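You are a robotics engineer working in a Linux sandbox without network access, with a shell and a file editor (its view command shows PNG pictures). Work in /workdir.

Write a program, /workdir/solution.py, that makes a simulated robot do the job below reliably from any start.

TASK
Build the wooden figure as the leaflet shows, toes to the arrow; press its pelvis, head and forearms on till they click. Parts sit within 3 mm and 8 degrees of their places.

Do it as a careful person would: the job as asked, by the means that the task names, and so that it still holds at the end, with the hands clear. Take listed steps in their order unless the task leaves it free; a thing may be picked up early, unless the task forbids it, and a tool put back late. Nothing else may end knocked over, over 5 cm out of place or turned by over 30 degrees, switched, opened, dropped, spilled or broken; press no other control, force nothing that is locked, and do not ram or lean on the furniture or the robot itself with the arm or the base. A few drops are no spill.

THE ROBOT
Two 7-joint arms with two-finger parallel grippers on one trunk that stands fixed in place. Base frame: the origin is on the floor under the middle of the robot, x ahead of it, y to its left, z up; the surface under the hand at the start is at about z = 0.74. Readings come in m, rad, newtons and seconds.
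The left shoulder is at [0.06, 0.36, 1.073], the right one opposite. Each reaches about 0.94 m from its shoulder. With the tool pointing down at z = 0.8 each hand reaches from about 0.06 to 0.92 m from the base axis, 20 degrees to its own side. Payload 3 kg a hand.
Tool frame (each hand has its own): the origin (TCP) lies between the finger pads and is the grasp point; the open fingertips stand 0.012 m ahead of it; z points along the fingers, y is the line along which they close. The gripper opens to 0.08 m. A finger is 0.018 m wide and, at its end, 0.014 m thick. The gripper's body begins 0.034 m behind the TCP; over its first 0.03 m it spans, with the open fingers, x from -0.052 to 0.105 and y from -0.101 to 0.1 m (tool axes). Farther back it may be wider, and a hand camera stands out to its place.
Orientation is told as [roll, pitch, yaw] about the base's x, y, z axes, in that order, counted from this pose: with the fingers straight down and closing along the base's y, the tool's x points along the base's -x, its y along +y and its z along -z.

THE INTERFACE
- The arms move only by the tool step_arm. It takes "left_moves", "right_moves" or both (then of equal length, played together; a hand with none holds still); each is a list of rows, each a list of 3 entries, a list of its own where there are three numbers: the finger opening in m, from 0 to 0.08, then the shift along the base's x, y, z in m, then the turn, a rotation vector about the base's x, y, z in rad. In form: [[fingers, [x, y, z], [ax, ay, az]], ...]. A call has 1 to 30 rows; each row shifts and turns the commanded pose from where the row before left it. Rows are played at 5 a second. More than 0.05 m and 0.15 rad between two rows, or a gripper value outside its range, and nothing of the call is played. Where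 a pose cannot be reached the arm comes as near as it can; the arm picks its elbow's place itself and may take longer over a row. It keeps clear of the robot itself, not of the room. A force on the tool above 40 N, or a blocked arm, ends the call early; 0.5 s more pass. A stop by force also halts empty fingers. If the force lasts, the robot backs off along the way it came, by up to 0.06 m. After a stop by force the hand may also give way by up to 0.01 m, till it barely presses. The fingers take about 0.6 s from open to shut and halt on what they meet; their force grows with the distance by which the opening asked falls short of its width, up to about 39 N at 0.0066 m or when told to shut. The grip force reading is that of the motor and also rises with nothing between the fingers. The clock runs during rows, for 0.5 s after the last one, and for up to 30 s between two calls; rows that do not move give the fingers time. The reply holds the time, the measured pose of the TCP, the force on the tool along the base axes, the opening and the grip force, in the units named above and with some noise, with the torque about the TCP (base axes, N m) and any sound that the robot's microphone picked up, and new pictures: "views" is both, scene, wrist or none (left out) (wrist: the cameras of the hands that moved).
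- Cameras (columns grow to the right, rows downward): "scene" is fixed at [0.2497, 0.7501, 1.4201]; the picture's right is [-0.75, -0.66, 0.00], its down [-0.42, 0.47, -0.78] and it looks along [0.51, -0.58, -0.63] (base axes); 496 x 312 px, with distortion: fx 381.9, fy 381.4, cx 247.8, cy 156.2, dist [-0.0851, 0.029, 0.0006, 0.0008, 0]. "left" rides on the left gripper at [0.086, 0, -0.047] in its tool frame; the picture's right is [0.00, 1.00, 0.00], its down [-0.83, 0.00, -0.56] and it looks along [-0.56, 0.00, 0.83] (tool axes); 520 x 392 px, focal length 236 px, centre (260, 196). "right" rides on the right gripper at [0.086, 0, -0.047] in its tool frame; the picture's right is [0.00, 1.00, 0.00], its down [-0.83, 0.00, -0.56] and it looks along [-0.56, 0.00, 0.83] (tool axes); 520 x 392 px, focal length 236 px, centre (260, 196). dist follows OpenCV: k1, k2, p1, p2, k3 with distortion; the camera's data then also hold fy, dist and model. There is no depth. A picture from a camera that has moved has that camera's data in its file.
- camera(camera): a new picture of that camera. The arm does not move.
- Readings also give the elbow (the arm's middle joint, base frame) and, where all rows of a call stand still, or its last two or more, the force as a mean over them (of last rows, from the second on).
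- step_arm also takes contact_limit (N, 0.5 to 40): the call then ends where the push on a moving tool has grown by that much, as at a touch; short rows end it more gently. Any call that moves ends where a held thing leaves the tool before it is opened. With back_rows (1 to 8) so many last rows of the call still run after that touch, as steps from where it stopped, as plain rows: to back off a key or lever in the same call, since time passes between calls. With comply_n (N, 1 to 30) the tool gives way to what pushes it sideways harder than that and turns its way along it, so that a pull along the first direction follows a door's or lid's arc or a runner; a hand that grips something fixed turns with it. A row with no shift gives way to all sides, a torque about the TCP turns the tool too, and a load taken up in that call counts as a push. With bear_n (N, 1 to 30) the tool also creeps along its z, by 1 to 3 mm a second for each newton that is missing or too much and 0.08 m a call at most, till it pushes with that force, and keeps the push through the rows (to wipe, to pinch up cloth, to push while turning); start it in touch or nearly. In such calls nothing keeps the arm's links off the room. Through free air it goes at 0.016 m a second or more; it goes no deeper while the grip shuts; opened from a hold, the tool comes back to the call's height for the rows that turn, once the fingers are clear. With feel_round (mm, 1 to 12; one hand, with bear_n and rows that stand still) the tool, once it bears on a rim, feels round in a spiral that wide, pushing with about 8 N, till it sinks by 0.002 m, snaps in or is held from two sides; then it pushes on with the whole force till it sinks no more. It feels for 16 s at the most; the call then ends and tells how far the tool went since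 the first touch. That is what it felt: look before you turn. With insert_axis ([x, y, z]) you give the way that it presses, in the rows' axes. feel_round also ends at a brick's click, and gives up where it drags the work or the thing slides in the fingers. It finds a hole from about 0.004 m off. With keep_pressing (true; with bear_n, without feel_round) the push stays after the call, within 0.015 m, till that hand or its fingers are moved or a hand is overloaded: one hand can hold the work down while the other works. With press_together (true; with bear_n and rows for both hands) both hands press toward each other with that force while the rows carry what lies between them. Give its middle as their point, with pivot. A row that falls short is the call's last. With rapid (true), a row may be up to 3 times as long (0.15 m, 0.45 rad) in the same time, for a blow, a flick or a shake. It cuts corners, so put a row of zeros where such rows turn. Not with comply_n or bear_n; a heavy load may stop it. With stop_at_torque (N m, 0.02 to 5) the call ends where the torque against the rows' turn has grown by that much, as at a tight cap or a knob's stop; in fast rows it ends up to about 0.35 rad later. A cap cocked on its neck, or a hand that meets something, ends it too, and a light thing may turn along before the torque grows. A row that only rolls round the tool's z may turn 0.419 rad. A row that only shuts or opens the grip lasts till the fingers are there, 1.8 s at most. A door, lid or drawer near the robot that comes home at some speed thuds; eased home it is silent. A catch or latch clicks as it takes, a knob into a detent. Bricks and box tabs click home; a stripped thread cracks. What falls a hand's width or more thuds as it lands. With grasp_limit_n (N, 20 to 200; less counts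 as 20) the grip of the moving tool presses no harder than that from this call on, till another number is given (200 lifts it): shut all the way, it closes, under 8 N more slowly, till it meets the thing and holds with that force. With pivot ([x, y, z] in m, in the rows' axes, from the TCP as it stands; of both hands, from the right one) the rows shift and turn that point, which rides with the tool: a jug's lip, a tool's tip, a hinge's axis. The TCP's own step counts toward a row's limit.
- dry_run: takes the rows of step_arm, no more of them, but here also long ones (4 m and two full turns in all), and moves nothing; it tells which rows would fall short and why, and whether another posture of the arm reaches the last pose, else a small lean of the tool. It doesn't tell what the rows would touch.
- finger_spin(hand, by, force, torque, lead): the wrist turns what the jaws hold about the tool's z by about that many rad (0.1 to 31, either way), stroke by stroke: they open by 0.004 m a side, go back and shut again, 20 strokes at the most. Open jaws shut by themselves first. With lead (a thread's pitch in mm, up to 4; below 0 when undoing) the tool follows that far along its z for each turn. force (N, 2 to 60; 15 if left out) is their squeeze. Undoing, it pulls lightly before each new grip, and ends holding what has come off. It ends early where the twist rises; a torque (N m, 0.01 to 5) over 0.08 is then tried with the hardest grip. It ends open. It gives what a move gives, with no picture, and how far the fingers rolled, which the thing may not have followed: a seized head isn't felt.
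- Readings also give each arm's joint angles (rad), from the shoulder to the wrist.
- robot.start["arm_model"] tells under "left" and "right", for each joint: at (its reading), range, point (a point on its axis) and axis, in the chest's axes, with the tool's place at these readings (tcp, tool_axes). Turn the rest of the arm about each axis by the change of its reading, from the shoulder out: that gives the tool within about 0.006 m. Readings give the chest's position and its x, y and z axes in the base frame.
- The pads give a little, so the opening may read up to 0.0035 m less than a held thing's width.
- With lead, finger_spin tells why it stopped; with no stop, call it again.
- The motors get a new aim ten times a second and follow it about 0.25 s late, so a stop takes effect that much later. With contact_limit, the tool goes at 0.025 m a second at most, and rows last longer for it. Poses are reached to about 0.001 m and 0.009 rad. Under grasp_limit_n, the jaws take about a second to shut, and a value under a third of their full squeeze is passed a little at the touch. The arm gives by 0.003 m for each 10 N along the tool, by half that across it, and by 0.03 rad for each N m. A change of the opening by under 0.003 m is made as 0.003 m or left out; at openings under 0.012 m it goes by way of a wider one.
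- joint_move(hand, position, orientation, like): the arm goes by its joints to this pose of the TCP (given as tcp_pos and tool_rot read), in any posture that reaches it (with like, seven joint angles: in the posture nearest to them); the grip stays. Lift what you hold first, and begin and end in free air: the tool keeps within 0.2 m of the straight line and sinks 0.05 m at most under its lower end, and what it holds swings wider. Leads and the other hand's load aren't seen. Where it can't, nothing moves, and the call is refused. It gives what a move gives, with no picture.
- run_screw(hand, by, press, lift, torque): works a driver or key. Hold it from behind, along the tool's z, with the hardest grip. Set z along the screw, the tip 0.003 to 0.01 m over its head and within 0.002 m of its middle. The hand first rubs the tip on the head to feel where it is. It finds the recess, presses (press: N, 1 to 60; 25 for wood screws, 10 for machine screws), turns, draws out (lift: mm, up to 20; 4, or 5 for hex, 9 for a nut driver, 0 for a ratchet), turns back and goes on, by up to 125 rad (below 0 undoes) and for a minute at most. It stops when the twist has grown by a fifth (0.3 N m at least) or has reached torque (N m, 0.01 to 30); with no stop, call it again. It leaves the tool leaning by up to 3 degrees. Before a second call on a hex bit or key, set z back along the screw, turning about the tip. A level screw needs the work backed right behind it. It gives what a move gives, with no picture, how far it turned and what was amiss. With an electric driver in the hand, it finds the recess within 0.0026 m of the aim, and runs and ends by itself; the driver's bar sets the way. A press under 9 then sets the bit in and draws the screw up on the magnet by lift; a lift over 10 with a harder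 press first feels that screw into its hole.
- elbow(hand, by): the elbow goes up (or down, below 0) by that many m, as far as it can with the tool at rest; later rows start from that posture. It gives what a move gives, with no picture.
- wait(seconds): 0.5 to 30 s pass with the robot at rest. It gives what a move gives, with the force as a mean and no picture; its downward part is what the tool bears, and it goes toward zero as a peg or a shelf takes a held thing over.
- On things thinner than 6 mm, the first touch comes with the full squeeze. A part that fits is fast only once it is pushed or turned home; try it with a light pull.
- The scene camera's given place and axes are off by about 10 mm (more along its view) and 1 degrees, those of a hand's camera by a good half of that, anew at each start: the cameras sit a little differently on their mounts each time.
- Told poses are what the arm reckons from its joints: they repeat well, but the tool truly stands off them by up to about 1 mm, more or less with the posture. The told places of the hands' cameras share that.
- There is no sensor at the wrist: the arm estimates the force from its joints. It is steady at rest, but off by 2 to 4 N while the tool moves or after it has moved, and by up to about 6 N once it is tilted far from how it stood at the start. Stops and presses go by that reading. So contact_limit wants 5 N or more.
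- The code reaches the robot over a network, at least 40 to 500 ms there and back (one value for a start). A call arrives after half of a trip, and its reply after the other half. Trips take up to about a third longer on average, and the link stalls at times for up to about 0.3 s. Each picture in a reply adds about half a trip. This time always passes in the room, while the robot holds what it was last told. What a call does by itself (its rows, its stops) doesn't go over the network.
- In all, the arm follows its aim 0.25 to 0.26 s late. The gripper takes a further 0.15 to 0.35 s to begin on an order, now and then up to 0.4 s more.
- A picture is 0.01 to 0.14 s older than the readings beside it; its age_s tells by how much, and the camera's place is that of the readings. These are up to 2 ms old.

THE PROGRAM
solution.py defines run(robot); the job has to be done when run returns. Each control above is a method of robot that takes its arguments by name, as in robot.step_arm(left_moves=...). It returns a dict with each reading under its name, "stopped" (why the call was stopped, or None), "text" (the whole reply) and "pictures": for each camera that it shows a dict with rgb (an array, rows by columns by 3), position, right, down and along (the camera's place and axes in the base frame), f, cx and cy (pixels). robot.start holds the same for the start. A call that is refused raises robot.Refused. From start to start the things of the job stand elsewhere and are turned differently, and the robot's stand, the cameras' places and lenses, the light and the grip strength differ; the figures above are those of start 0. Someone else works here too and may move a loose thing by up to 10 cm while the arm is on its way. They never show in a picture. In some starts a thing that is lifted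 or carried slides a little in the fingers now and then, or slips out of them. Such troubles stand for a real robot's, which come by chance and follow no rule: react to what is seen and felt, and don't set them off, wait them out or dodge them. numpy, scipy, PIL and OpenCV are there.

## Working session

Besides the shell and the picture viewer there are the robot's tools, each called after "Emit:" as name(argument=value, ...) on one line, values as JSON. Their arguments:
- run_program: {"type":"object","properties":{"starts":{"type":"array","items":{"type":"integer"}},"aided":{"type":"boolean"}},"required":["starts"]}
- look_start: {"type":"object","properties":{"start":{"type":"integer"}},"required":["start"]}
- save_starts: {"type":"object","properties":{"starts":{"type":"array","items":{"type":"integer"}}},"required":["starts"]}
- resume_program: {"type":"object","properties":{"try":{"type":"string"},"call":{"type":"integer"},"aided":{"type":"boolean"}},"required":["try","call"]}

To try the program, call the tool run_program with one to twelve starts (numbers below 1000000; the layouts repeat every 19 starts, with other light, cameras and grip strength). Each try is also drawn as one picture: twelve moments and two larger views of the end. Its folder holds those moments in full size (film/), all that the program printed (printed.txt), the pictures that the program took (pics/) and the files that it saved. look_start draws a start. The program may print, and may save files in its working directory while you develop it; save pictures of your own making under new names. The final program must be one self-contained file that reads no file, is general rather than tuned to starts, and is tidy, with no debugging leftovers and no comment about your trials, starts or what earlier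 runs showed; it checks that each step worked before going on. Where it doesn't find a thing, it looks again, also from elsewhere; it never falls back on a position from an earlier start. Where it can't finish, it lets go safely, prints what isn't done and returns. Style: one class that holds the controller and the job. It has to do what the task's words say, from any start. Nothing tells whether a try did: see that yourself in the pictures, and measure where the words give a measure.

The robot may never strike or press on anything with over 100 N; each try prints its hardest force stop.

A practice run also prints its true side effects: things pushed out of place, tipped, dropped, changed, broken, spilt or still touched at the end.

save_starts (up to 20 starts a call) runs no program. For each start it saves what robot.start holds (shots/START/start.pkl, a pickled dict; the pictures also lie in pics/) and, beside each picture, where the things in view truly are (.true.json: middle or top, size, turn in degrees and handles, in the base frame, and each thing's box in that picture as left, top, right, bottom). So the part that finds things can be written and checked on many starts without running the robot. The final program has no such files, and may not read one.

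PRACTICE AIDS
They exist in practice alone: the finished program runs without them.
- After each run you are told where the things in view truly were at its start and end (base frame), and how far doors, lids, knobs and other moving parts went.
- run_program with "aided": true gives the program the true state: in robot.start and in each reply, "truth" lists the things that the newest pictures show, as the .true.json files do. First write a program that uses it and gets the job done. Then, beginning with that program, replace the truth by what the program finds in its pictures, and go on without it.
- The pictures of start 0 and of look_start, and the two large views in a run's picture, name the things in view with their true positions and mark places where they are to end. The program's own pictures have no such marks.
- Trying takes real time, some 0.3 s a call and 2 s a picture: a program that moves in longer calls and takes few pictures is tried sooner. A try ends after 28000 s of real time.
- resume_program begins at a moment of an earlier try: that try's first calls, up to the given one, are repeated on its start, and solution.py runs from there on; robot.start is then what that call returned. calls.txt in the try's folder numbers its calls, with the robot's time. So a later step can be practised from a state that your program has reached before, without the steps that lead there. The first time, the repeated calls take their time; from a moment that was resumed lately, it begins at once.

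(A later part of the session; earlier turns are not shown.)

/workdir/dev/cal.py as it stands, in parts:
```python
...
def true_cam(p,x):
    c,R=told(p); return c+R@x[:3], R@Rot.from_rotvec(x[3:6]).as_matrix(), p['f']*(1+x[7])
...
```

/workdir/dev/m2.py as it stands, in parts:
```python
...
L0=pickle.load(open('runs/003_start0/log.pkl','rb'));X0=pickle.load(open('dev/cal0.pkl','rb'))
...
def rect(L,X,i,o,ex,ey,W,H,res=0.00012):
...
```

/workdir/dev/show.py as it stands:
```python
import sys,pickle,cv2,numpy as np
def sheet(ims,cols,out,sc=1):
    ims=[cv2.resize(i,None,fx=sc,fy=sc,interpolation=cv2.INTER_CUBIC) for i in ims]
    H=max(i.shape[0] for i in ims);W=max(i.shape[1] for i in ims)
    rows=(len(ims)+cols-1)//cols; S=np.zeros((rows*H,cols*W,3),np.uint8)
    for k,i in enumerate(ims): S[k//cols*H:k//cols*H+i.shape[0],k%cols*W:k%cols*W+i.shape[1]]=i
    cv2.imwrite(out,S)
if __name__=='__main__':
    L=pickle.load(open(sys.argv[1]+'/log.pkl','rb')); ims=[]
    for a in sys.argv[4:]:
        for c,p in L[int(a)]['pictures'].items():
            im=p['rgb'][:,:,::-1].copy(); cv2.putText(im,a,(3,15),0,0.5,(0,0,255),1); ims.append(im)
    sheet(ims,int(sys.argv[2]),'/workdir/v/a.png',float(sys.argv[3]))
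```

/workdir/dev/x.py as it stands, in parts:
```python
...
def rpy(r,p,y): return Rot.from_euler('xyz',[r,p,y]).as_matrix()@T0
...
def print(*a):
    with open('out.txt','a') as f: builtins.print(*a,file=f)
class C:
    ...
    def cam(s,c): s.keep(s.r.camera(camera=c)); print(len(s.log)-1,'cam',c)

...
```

View /workdir/v/a.png

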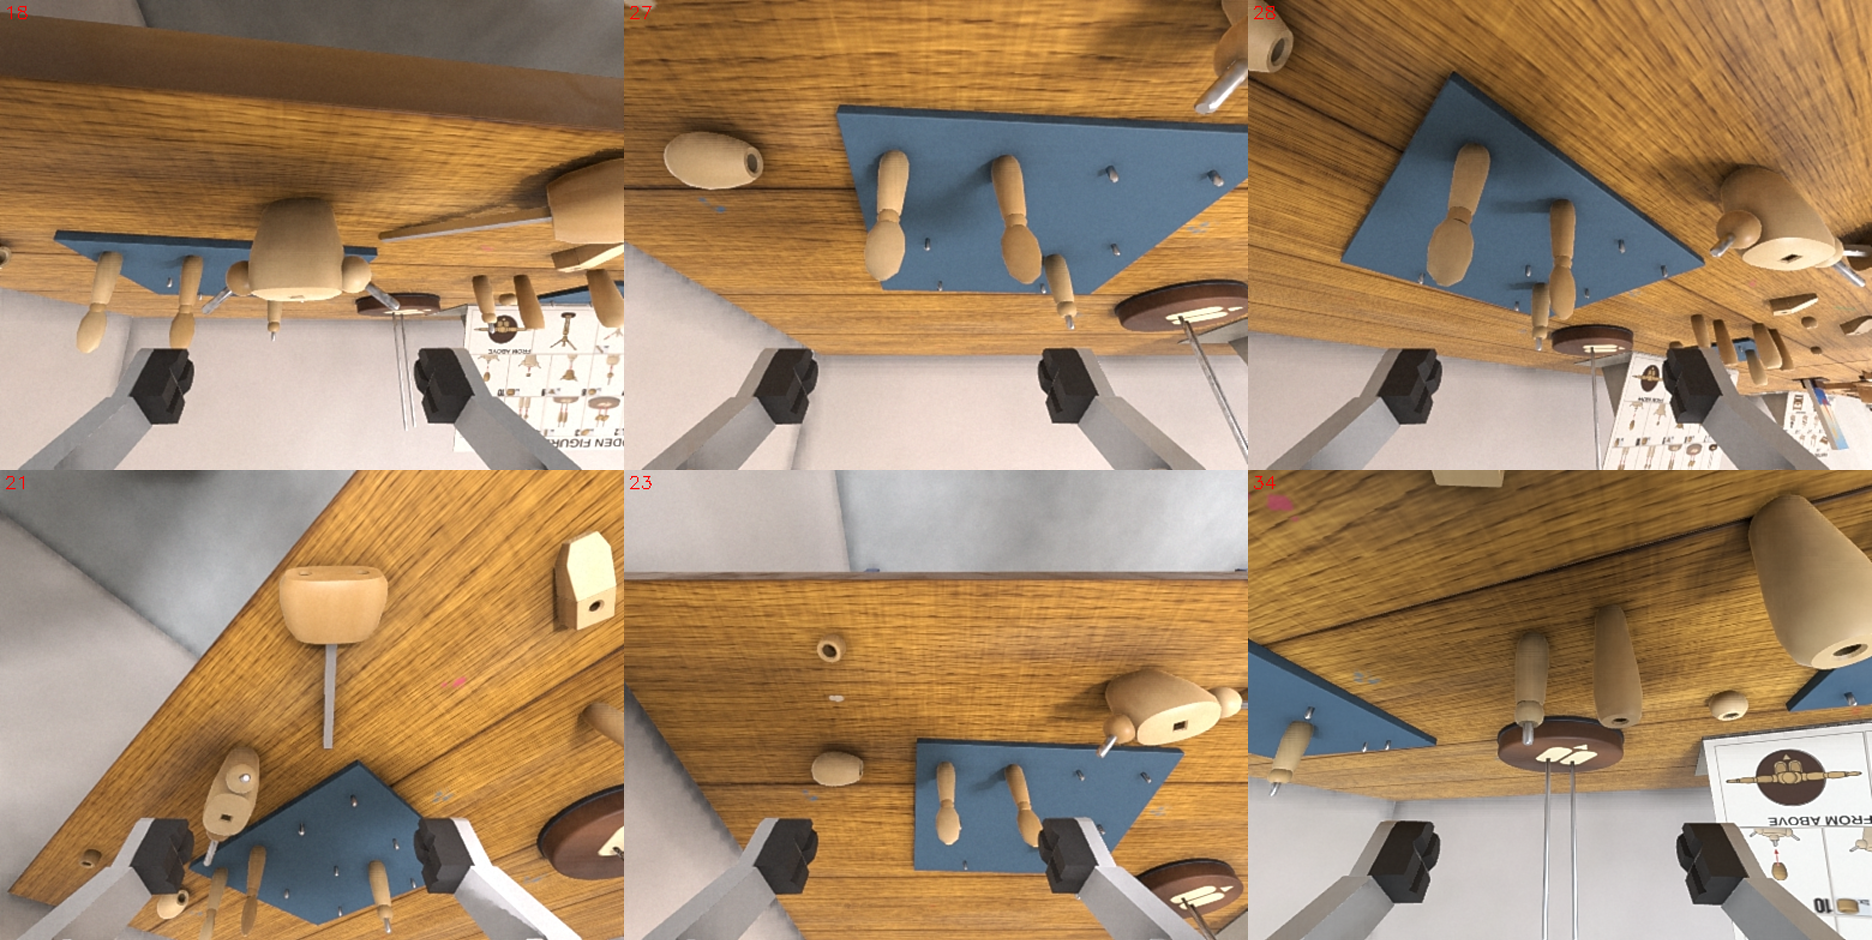

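```bash
cd /workdir; ls runs/002_start0 runs/002_start0/pics; cat > dev/m4.py <<'E'
from m2 import *
def tri(L,X,obs):
    A=np.zeros((3,3));b=np.zeros(3)
    for i,u,v in obs:
        (h,p),=L[i]['pictures'].items(); c,R,f=true_cam(p,X[h]); d=R@np.array([(u-p['cx']+.5)/f,(v-p['cy']+.5)/f,1]); d/=np.linalg.norm(d)
        M=np.eye(3)-np.outer(d,d);A+=M;b+=M@c
    return np.linalg.solve(A,b)
a=tri(L0,X0,[(27,(885-624)/1.2,280/1.2),(28,(1447-1248)/1.2,284/1.2),(18,87/1.2,350/1.2)])
b=tri(L0,X0,[(27,(1023-624)/1.2,282/1.2),(28,(1562-1248)/1.2,318/1.2)])
print(a,b)
Z=[0,0,1.]
ims=[rect(L0,X0,i,[o[0],o[1],0.783],None,Z,300,750) for i,o in [(27,a),(28,a),(18,a),(27,b),(28,b),(21,b)]]
cv2.imwrite('v/a.png',np.hstack(ims))
E
PYTHONPATH=dev python3 dev/m4.py
```

```text
runs/002_start0:
calls.txt
film
film.png
pics
printed.txt
solution.py

runs/002_start0/pics:
000_left.json
000_left.png
000_right.json
000_right.png
000_scene.json
000_scene.png
001_left.json
001_left.png
002_left.json
002_left.png
003_left.json
003_left.png
005_left.json
005_left.png
006_left.json
006_left.png
008_left.json
008_left.png
009_left.json
009_left.png
010_left.json
010_left.pngTraceback (most recent call last):
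  File "/workdir/dev/m4.py", line 1, in <module>
    from m2 import *
  File "/workdir/dev/m2.py", line 1, in <module>
    from cal import *
  File "/workdir/dev/cal.py", line 1, in <module>
    import numpy as np, cv2, pickle, sys, time
ModuleNotFoundError: No module named 'cv2'
```

View /workdir/v/a.png

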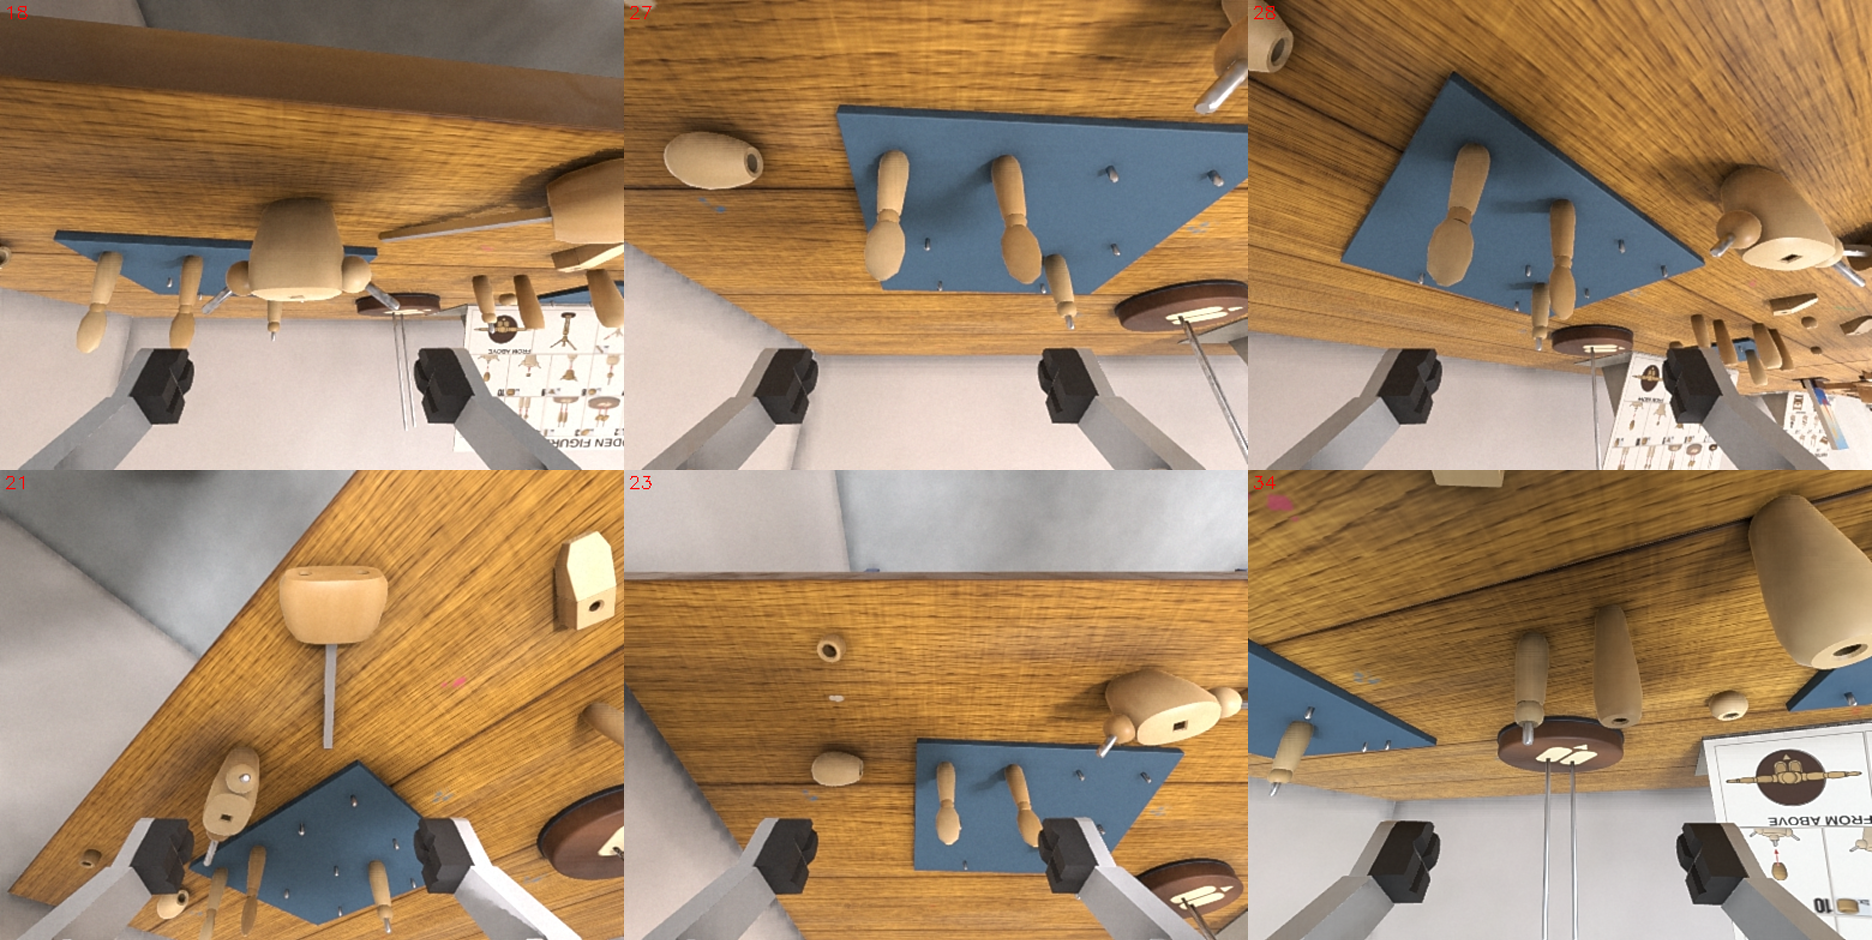

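```bash
cd /workdir; python3 dev/m4.py; python3 - <<'E'
import cv2
ims=[cv2.imread(f'/workdir/runs/002_start0/pics/{i:03d}_left.png') for i in (1,2,3,5,6,8,9,10)]
import numpy as np
ims=[cv2.rotate(i,cv2.ROTATE_180) for i in ims]
cv2.imwrite('/workdir/v/b.png',np.vstack([np.hstack(ims[:4]),np.hstack(ims[4:])]))
E
```

```text
[ 0.6432 -0.2874  0.8193] [ 0.6425 -0.2315  0.8208]
```

View /workdir/v/a.png

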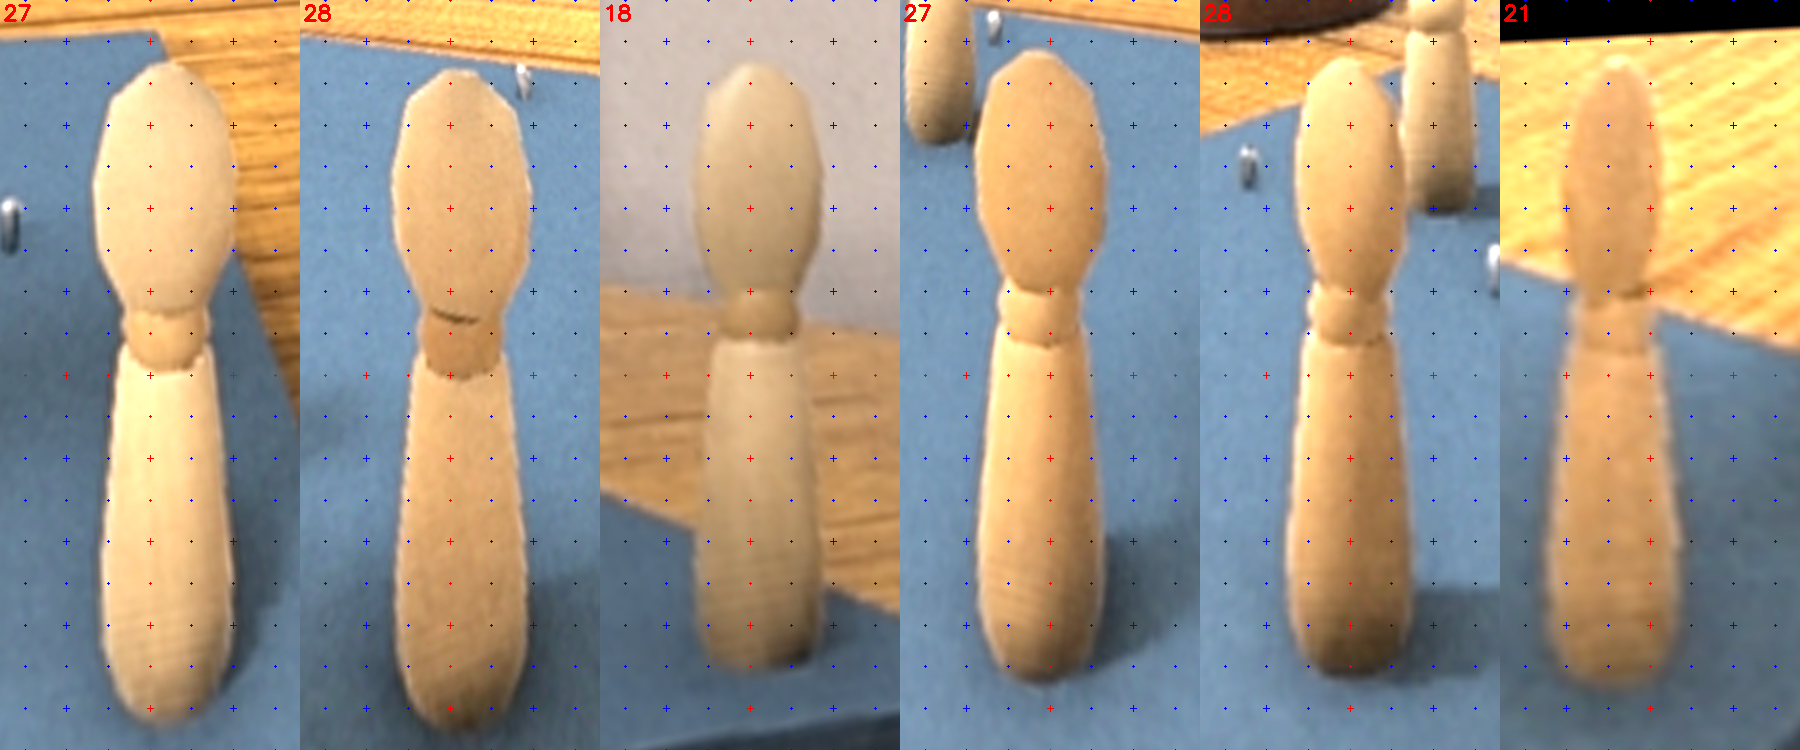

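View /workdir/v/b.png

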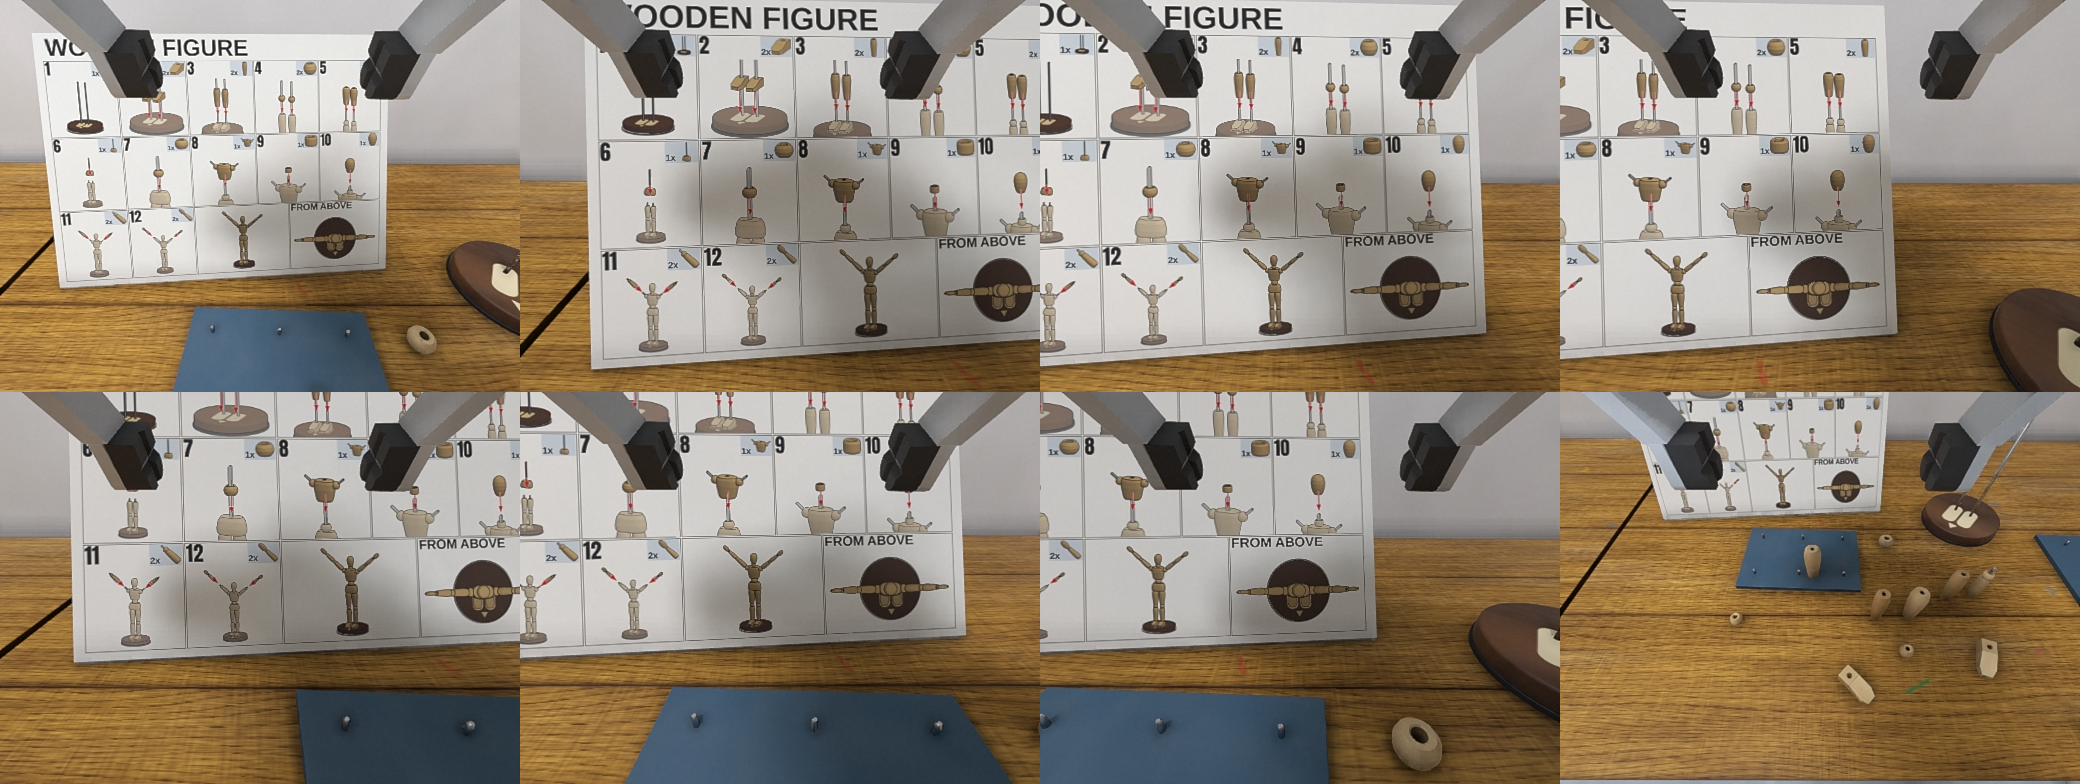

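```bash
cd /workdir
python3 - <<'E'
import sys; sys.path.insert(0,'/workdir/dev')
from show import *
ims=[]
for s,i,h in [(19,1,'left'),(20,3,'left'),(21,4,'right'),(23,6,'right'),(24,2,'left'),(27,7,'right'),(29,4,'left'),(32,8,'right'),(34,1,'left'),(35,4,'right'),(35,7,'right'),(32,7,'left')]:
    L=pickle.load(open(f'runs/006_start{s}/log.pkl','rb')); ims.append(L[i]['pictures'][h]['rgb'][...,::-1])
sheet(ims,4,'v/a.png',1)
E
```

```text
(no output)
```

View /workdir/v/a.png

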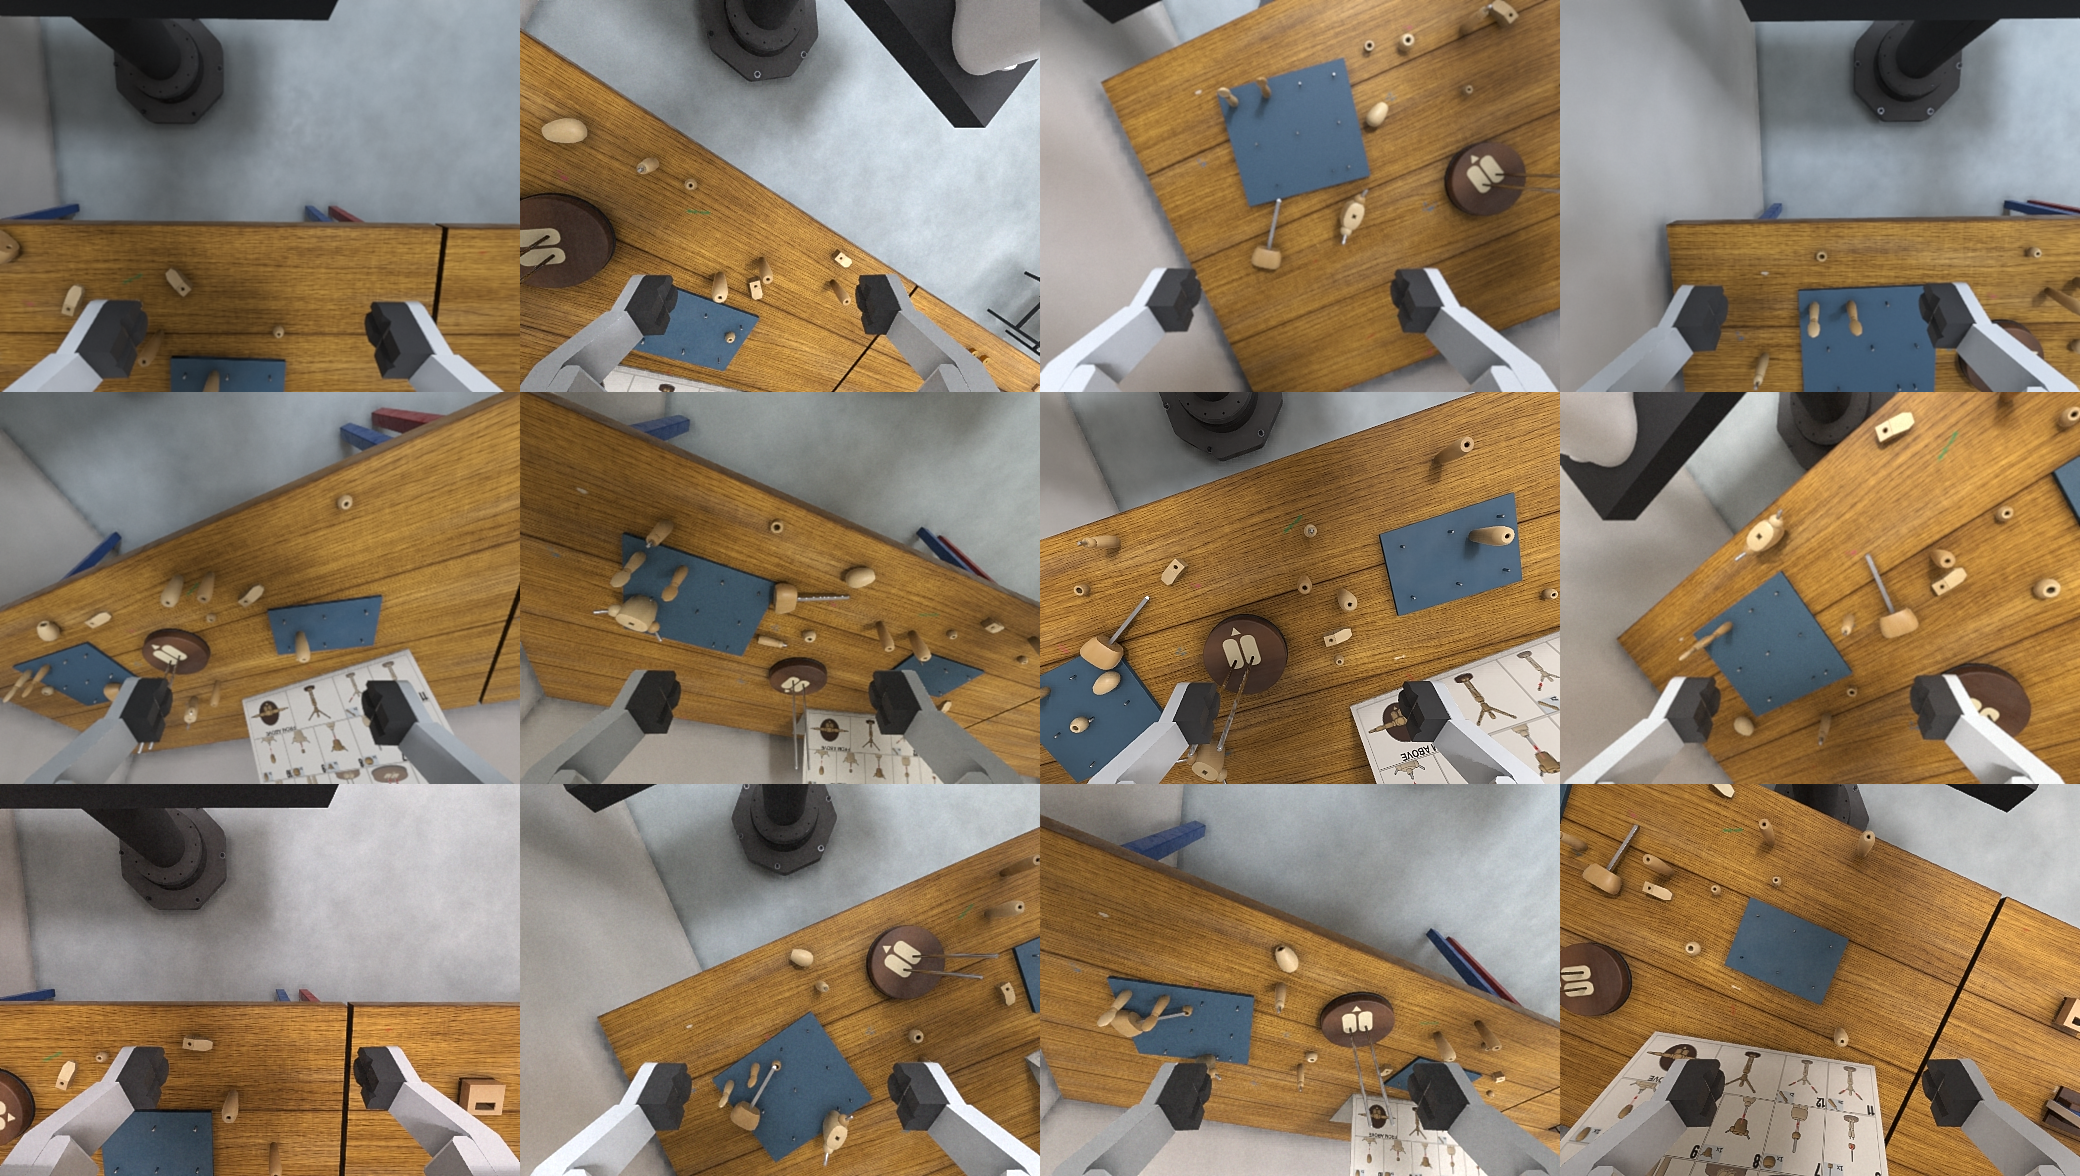

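```bash
cd /workdir; python3 - <<'E'
import pickle,numpy as np,json,glob
np.set_printoptions(precision=4,suppress=True,linewidth=200)
d=pickle.load(open('shots/0/start.pkl','rb'))
m=d['arm_model']
print(m.keys())
for h in ['left']:
    print(type(m[h]), m[h].keys() if isinstance(m[h],dict) else '')
    for k,v in m[h].items(): print(k,np.array(v).tolist() if not isinstance(v,list) else v)
for s in range(19):
    T={}
    for f in glob.glob(f'shots/{s}/pics/*.true.json'):
        for t in json.load(open(f))['things']: T[(t['name'],tuple(t['centre']))]=t
    o=[]
    for (n,c),t in T.items():
        n=n.replace('figure ','')
        if n in('base','pelvis','head','upper arm','forearm','chest','neck','waist ball'): o.append(f"{n[:2]}({c[0]:.2f},{c[1]:.2f}"+(f",{t['yaw']:.0f}" if n in('base','pelvis','head','chest') else '')+")")
    print(s,' '.join(sorted(o)))
E
```

```text
dict_keys(['left', 'right'])
<class 'dict'> dict_keys(['at', 'range', 'point', 'axis', 'slides', 'tcp', 'tool_axes'])
at [0.09372, 0.12305, 0.02723, 2.13925, -0.00401, 0.87965, 0.12339]
range [[-2.86234, 2.86234], [-1.72788, 1.72788], [-2.86234, 2.86234], [0.10472, 3.03687], [-2.86234, 2.86234], [-0.57596, 3.12414], [-3.64774, 2.07694]]
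point [[0.06, 0.36, 0.0], [0.06, 0.36, 0.0], [0.0986, 0.3564, 0.3136], [0.1799, 0.3465, 0.3035], [0.5257, 0.3039, 0.1222], [0.5257, 0.3039, 0.1222], [0.613, 0.2931, 0.0152]]
axis [[0.0, 0.0, -1.0], [0.0935, 0.9956, 0.0], [-0.1222, 0.0115, -0.9924], [0.1204, 0.9927, -0.0033], [-0.7645, 0.0948, 0.6377], [0.123, 0.9924, -0.0002], [0.0003, 0.0002, 1.0]]
slides [False, False, False, False, False, False, False]
tcp [0.613, 0.2931, -0.0848]
tool_axes [[-1.0, -0.0001, 0.0003], [-0.0001, 1.0, -0.0002], [-0.0003, -0.0002, -1.0]]
0 ba(0.88,0.03,-132) ch(0.56,-0.15,105) he(0.64,-0.38,-5) ne(0.53,-0.37) pe(0.56,-0.04,45) up(0.71,0.07) up(0.75,-0.17) wa(0.82,0.18)
1 ba(0.71,-0.01,35) ch(0.59,-0.25,-169) he(0.56,-0.06,-140) ne(0.77,-0.38) pe(0.89,-0.05,87) up(0.55,0.04) up(0.61,-0.13) wa(0.58,-0.41)
2 ba(0.72,0.04,-73) ch(0.68,-0.21,-45) he(0.54,-0.10,30) ne(0.43,-0.07) pe(0.66,-0.35,-125) up(0.34,0.09) up(0.46,0.10) wa(0.45,-0.01)
3 ba(0.54,0.09,96) ch(0.75,-0.17,-74) he(0.65,-0.38,-104) ne(0.67,-0.07) pe(0.57,-0.04,-106) up(0.31,0.10) up(0.39,-0.04) wa(0.34,-0.18)
4 ba(0.73,-0.07,-157) ch(0.92,-0.38,3) he(0.85,-0.34,140) ne(0.54,-0.38) pe(0.88,0.02,152) up(0.73,-0.48) up(0.89,-0.30) wa(0.71,0.07)
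5 ba(0.71,-0.04,-74) ch(0.91,-0.13,141) he(0.55,-0.22,54) ne(0.82,-0.22) pe(0.78,-0.21,163) up(0.79,-0.15) up(0.86,-0.23) wa(0.71,-0.42)
6 ba(0.72,0.05,-166) ch(0.75,-0.41,-142) he(0.85,-0.03,-148) ne(0.86,-0.21) pe(0.60,-0.44,-42) up(0.55,-0.19) up(0.60,-0.04) wa(0.69,-0.21)
7 ba(0.73,0.02,-90) ch(0.55,-0.36,98) he(0.69,-0.17,-12) ne(0.87,-0.09) pe(0.62,-0.01,-1) up(0.54,-0.06) up(0.54,-0.23) wa(0.69,-0.11)
8 ba(0.85,-0.05,81) ch(0.73,-0.39,-108) he(0.55,-0.09,41) ne(0.52,-0.24) pe(0.61,-0.14,-163) up(0.58,-0.37) up(0.75,-0.15) wa(0.71,-0.10)
9 ba(0.87,0.02,179) ch(0.89,-0.16,175) he(0.76,-0.27,-66) ne(0.61,0.03) pe(0.73,-0.01,25) up(0.54,-0.23) up(0.64,-0.39) wa(0.68,0.09)
10 ba(0.75,-0.00,-93) ch(0.91,-0.13,35) he(0.73,-0.23,-159) ne(0.58,-0.21) pe(0.65,-0.17,-147) up(0.53,-0.13) up(0.60,0.15) wa(0.79,-0.32)
11 ba(0.67,-0.03,104) ch(0.93,-0.12,-163) he(0.54,-0.31,131) ne(0.80,-0.42) pe(0.69,-0.48,-74) up(0.62,-0.16) up(0.85,-0.04) wa(0.89,-0.34)
12 ba(0.72,0.02,176) ch(0.86,-0.04,12) he(0.62,-0.12,157) ne(0.57,-0.02) pe(0.78,-0.46,112) up(0.75,-0.24) up(0.86,-0.15) wa(0.67,-0.42)
13 ba(0.78,-0.11,29) ch(0.38,-0.23,97) he(0.65,-0.52,-100) ne(0.67,-0.27) pe(0.55,-0.13,-99) up(0.56,-0.20) up(0.70,-0.35) wa(0.65,0.04)
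14 ba(0.67,-0.17,163) ch(0.64,-0.48,85) he(0.79,-0.34,-165) ne(0.80,-0.14) pe(0.46,-0.42,-62) up(0.43,-0.08) up(0.44,-0.29) wa(0.71,-0.30)
15 ba(0.67,-0.08,170) ch(0.83,-0.14,-24) he(0.88,-0.48,-74) ne(0.59,-0.29) pe(0.82,-0.55,-14) up(0.61,-0.42) up(0.84,-0.06) wa(0.85,-0.35)
16 ba(0.67,-0.06,-56) ch(0.90,-0.29,-49) he(0.59,-0.23,133) ne(0.76,-0.35) pe(0.79,-0.40,-142) up(0.65,-0.21) up(0.86,-0.09) wa(0.81,-0.09)
17 ba(0.56,-0.08,-117) ch(0.68,-0.49,-170) he(0.84,-0.16,147) ne(0.76,-0.33) pe(0.53,-0.25,66) up(0.70,-0.02) up(0.94,-0.36) wa(0.72,-0.10)
18 ba(0.57,0.09,-3) ch(0.75,-0.26,44) he(0.71,-0.06,118) ne(0.59,-0.12) pe(0.72,0.10,-37) up(0.61,-0.08) up(0.65,-0.15) wa(0.57,-0.03)
```

```bash
cd /workdir; python3 - <<'E'
import sys; sys.path.insert(0,'/workdir/dev')
from show import *
import json,glob
sheet([cv2.imread(f'shots/7/pics/000_{c}.png') for c in ('scene','left','right')],3,'v/a.png',1.2)
T={}
for f in glob.glob(f'shots/7/pics/*.true.json'):
    for t in json.load(open(f))['things']: T[(t['name'],tuple(t['centre']))]=t
for t in T.values(): print(t['name'],t['centre'],t['yaw'],t['tilt'],t['foot_top_z'])
E
```

```text
figure base [0.73, 0.02, 0.832] -90.0 0 [0.74, 0.924]
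figure foot [0.605, 0.202, 0.747] 94.0 0 [0.74, 0.755]
figure shin [0.882, -0.013, 0.769] -130.0 0 [0.74, 0.798]
knee ball [0.837, 0.127, 0.747] -27.0 0 [0.74, 0.754]
figure thigh [0.568, 0.442, 0.769] 132.0 0 [0.74, 0.798]
figure foot [0.605, 0.105, 0.747] -145.0 0 [0.74, 0.755]
figure shin [0.574, -0.117, 0.769] 61.0 0 [0.74, 0.798]
knee ball [0.57, 0.16, 0.747] 163.0 0 [0.74, 0.754]
figure thigh [0.66, 0.149, 0.769] 171.0 0 [0.74, 0.798]
waist ball [0.692, -0.112, 0.748] 177.0 0 [0.74, 0.757]
figure chest [0.546, -0.361, 0.77] 98.0 0 [0.74, 0.8]
figure neck [0.872, -0.094, 0.746] -129.0 0 [0.74, 0.752]
upper arm [0.542, -0.232, 0.77] 150.0 0 [0.74, 0.801]
upper arm [0.538, -0.062, 0.77] 47.0 0 [0.74, 0.801]
figure pelvis [0.62, -0.015, 0.75] -1.0 96 [0.728, 0.771]
figure head [0.685, -0.173, 0.761] -12.0 92 [0.741, 0.782]
```

View /workdir/v/a.png

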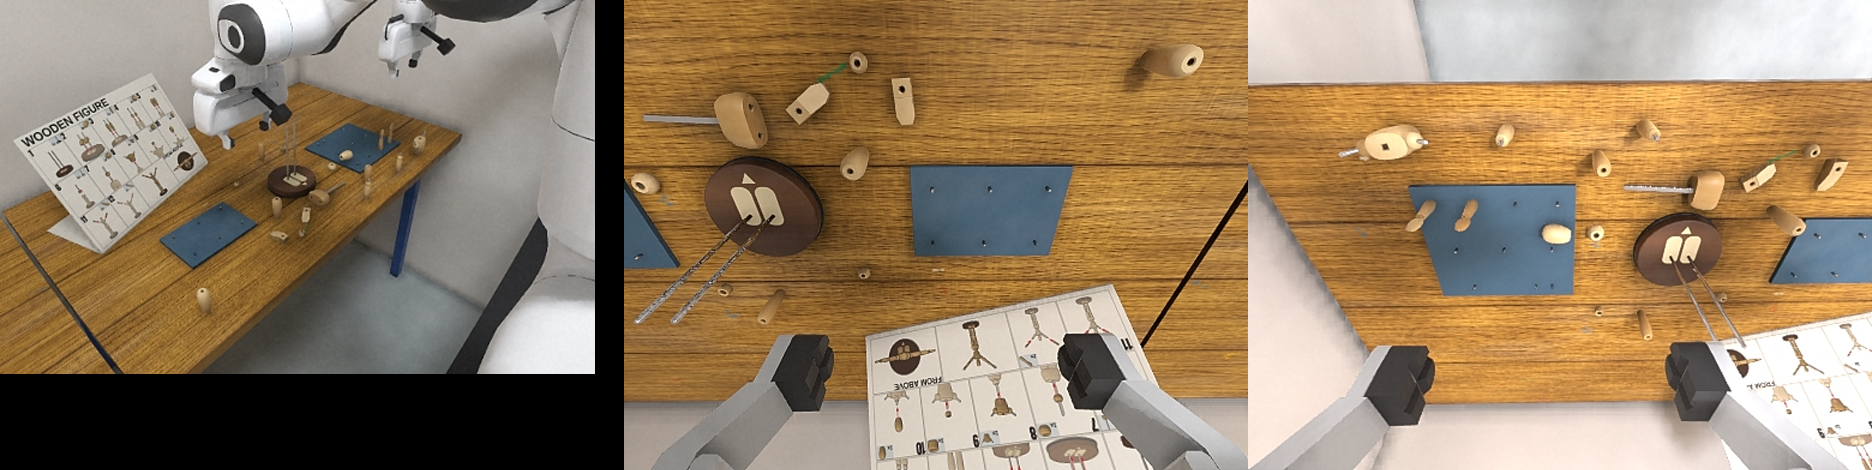

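```bash
cd /workdir; cat > solution.py <<'E'
import sys; sys.path.insert(0,'/workdir/dev')
from x import *
def frame(z,x):
    z=np.array(z,float);z/=np.linalg.norm(z);x=np.array(x,float);x-=z*(x@z);x/=np.linalg.norm(x);return np.column_stack([x,np.cross(z,x),z])
def run(robot):
    c=C(robot)
    r=robot.dry_run(left_moves=[[0.08,[0,0,0.1],[0,0,0]],[0.08,[0.5,0,0],[0,0,0]]]); print(r)
    r=robot.dry_run(left_moves=[[0.08,[0,0,0.1],[0,0,0]],[0.08,[0,0,0],[0,0,3.]]]); print(r)
    r=robot.dry_run(left_moves=[[0.08,[0,0,0.1],[0,0,0]]]); print(r)
    c.go('right',[0.45,-0.45,1.15],views='none')
    H=[0.55,0.25,1.15]
    s,k=np.sin(np.radians(40)),np.cos(np.radians(40))
    def go(p,R,h='left'):
        c.go(h,p,R,views='none',v=0.04); print('   ',c.last[h+'_joint angles'],c.last[h+'_elbow'])
    go(H,rpy(0,0,0))
    go([0.55,0.1,1.05],frame([1,0,-1],[-1,0,-1]))
    go([0.6,0.0,1.0],frame([1,0,-0.4],[0,0,-1]))
    go([0.6,0.0,1.0],frame([1,0,0],[0,0,-1]))
    go([0.6,0.0,0.96],frame([1,0,0],[0,0,-1]))
    c.cam('scene')
    go([0.6,0.0,1.1],frame([1,0,0],[0,0,-1]))
    go([0.6,0.0,1.1],frame([1,0,0],[0,1,0]))
    go([0.6,0.0,1.1],frame([1,0,0],[0,0,1]))
    go([0.6,0.0,1.1],frame([1,0,0],[0,1,0]))
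    go([0.6,0.0,1.1],frame([1,0,0],[0,0,-1]))
    go(H,rpy(0,0,0))
    go(H,rpy(0,0,1.57))
    go([0.62,0.11,1.08],frame([0,-k,-s],[0,-1,0]))
    go([0.5,-0.35,1.15],rpy(0,0,-1.57),'right')
    go([0.62,-0.11,1.08],frame([0,k,-s],[0,1,0]),'right')
    c.cam('scene')
    go([0.62,0.07,1.05],frame([0,-k,-s],[0,-1,0]))
    go([0.62,-0.07,1.05],frame([0,k,-s],[0,1,0]),'right')
    go([0.5,-0.45,1.15],rpy(0,0,-1.57),'right')
    go(H,rpy(0,0,1.57));go(H,rpy(0,0,0));go(H,rpy(0,0,-1.57))
    go([0.62,0.11,1.08],frame([0,-k,-s],[0,1,0]))
    go([0.6,0.0,1.1],frame([0.8,-0.6,0],[0,0,-1]))
    c.cam('scene')
E
```

```text
(no output)
```

Emit:
run_program(starts=[7], aided=true)

```text
start 7: the program ran to its end; ended at 74 s after 30 calls; force stops 0; side effects: none; picture: runs/007_start7/film.png
truly, at the start (base frame, m): figure base middle [0.73, 0.02, 0.832], turned -90.0 degrees; figure foot middle [0.605, 0.202, 0.747], turned 94.0 degrees; figure shin middle [0.882, -0.013, 0.769], turned -130.0 degrees; knee ball middle [0.837, 0.127, 0.747], turned -27.0 degrees; figure thigh middle [0.568, 0.442, 0.769], turned 132.0 degrees; figure foot middle [0.605, 0.105, 0.747], turned -145.0 degrees; figure shin middle [0.574, -0.117, 0.769], turned 61.0 degrees; knee ball middle [0.57, 0.16, 0.747], turned 163.0 degrees; figure thigh middle [0.66, 0.149, 0.769], turned 171.0 degrees; waist ball middle [0.692, -0.112, 0.748], turned 177.0 degrees; figure chest middle [0.546, -0.361, 0.77], turned 98.0 degrees; figure neck middle [0.872, -0.094, 0.746], turned -129.0 degrees; upper arm middle [0.542, -0.232, 0.77], turned 150.0 degrees; upper arm middle [0.538, -0.062, 0.77], turned 47.0 degrees; figure pelvis middle [0.62, -0.015, 0.75], turned -1.0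 degrees; figure head middle [0.685, -0.173, 0.761], turned -12.0 degrees
truly, at the end (base frame, m): figure base middle [0.73, 0.02, 0.832], turned -90.0 degrees; figure foot middle [0.605, 0.202, 0.747], turned 94.0 degrees; figure shin middle [0.882, -0.013, 0.769], turned -130.0 degrees; knee ball middle [0.837, 0.127, 0.747], turned -27.0 degrees; figure thigh middle [0.568, 0.442, 0.769], turned 132.0 degrees; figure foot middle [0.605, 0.105, 0.747], turned -145.0 degrees; figure shin middle [0.574, -0.117, 0.769], turned 61.0 degrees; knee ball middle [0.57, 0.16, 0.747], turned 163.0 degrees; figure thigh middle [0.66, 0.149, 0.769], turned 171.0 degrees; waist ball middle [0.692, -0.112, 0.748], turned 177.0 degrees; figure chest middle [0.546, -0.361, 0.77], turned 98.0 degrees; figure neck middle [0.872, -0.094, 0.746], turned -129.0 degrees; upper arm middle [0.542, -0.232, 0.77], turned 150.0 degrees; upper arm middle [0.538, -0.062, 0.77], turned 47.0 degrees; figure pelvis middle [0.62, -0.015, 0.75], turned -1.0 degrees; figure head middle [0.685, -0.173, 0.761], turned -12.0 degrees
```

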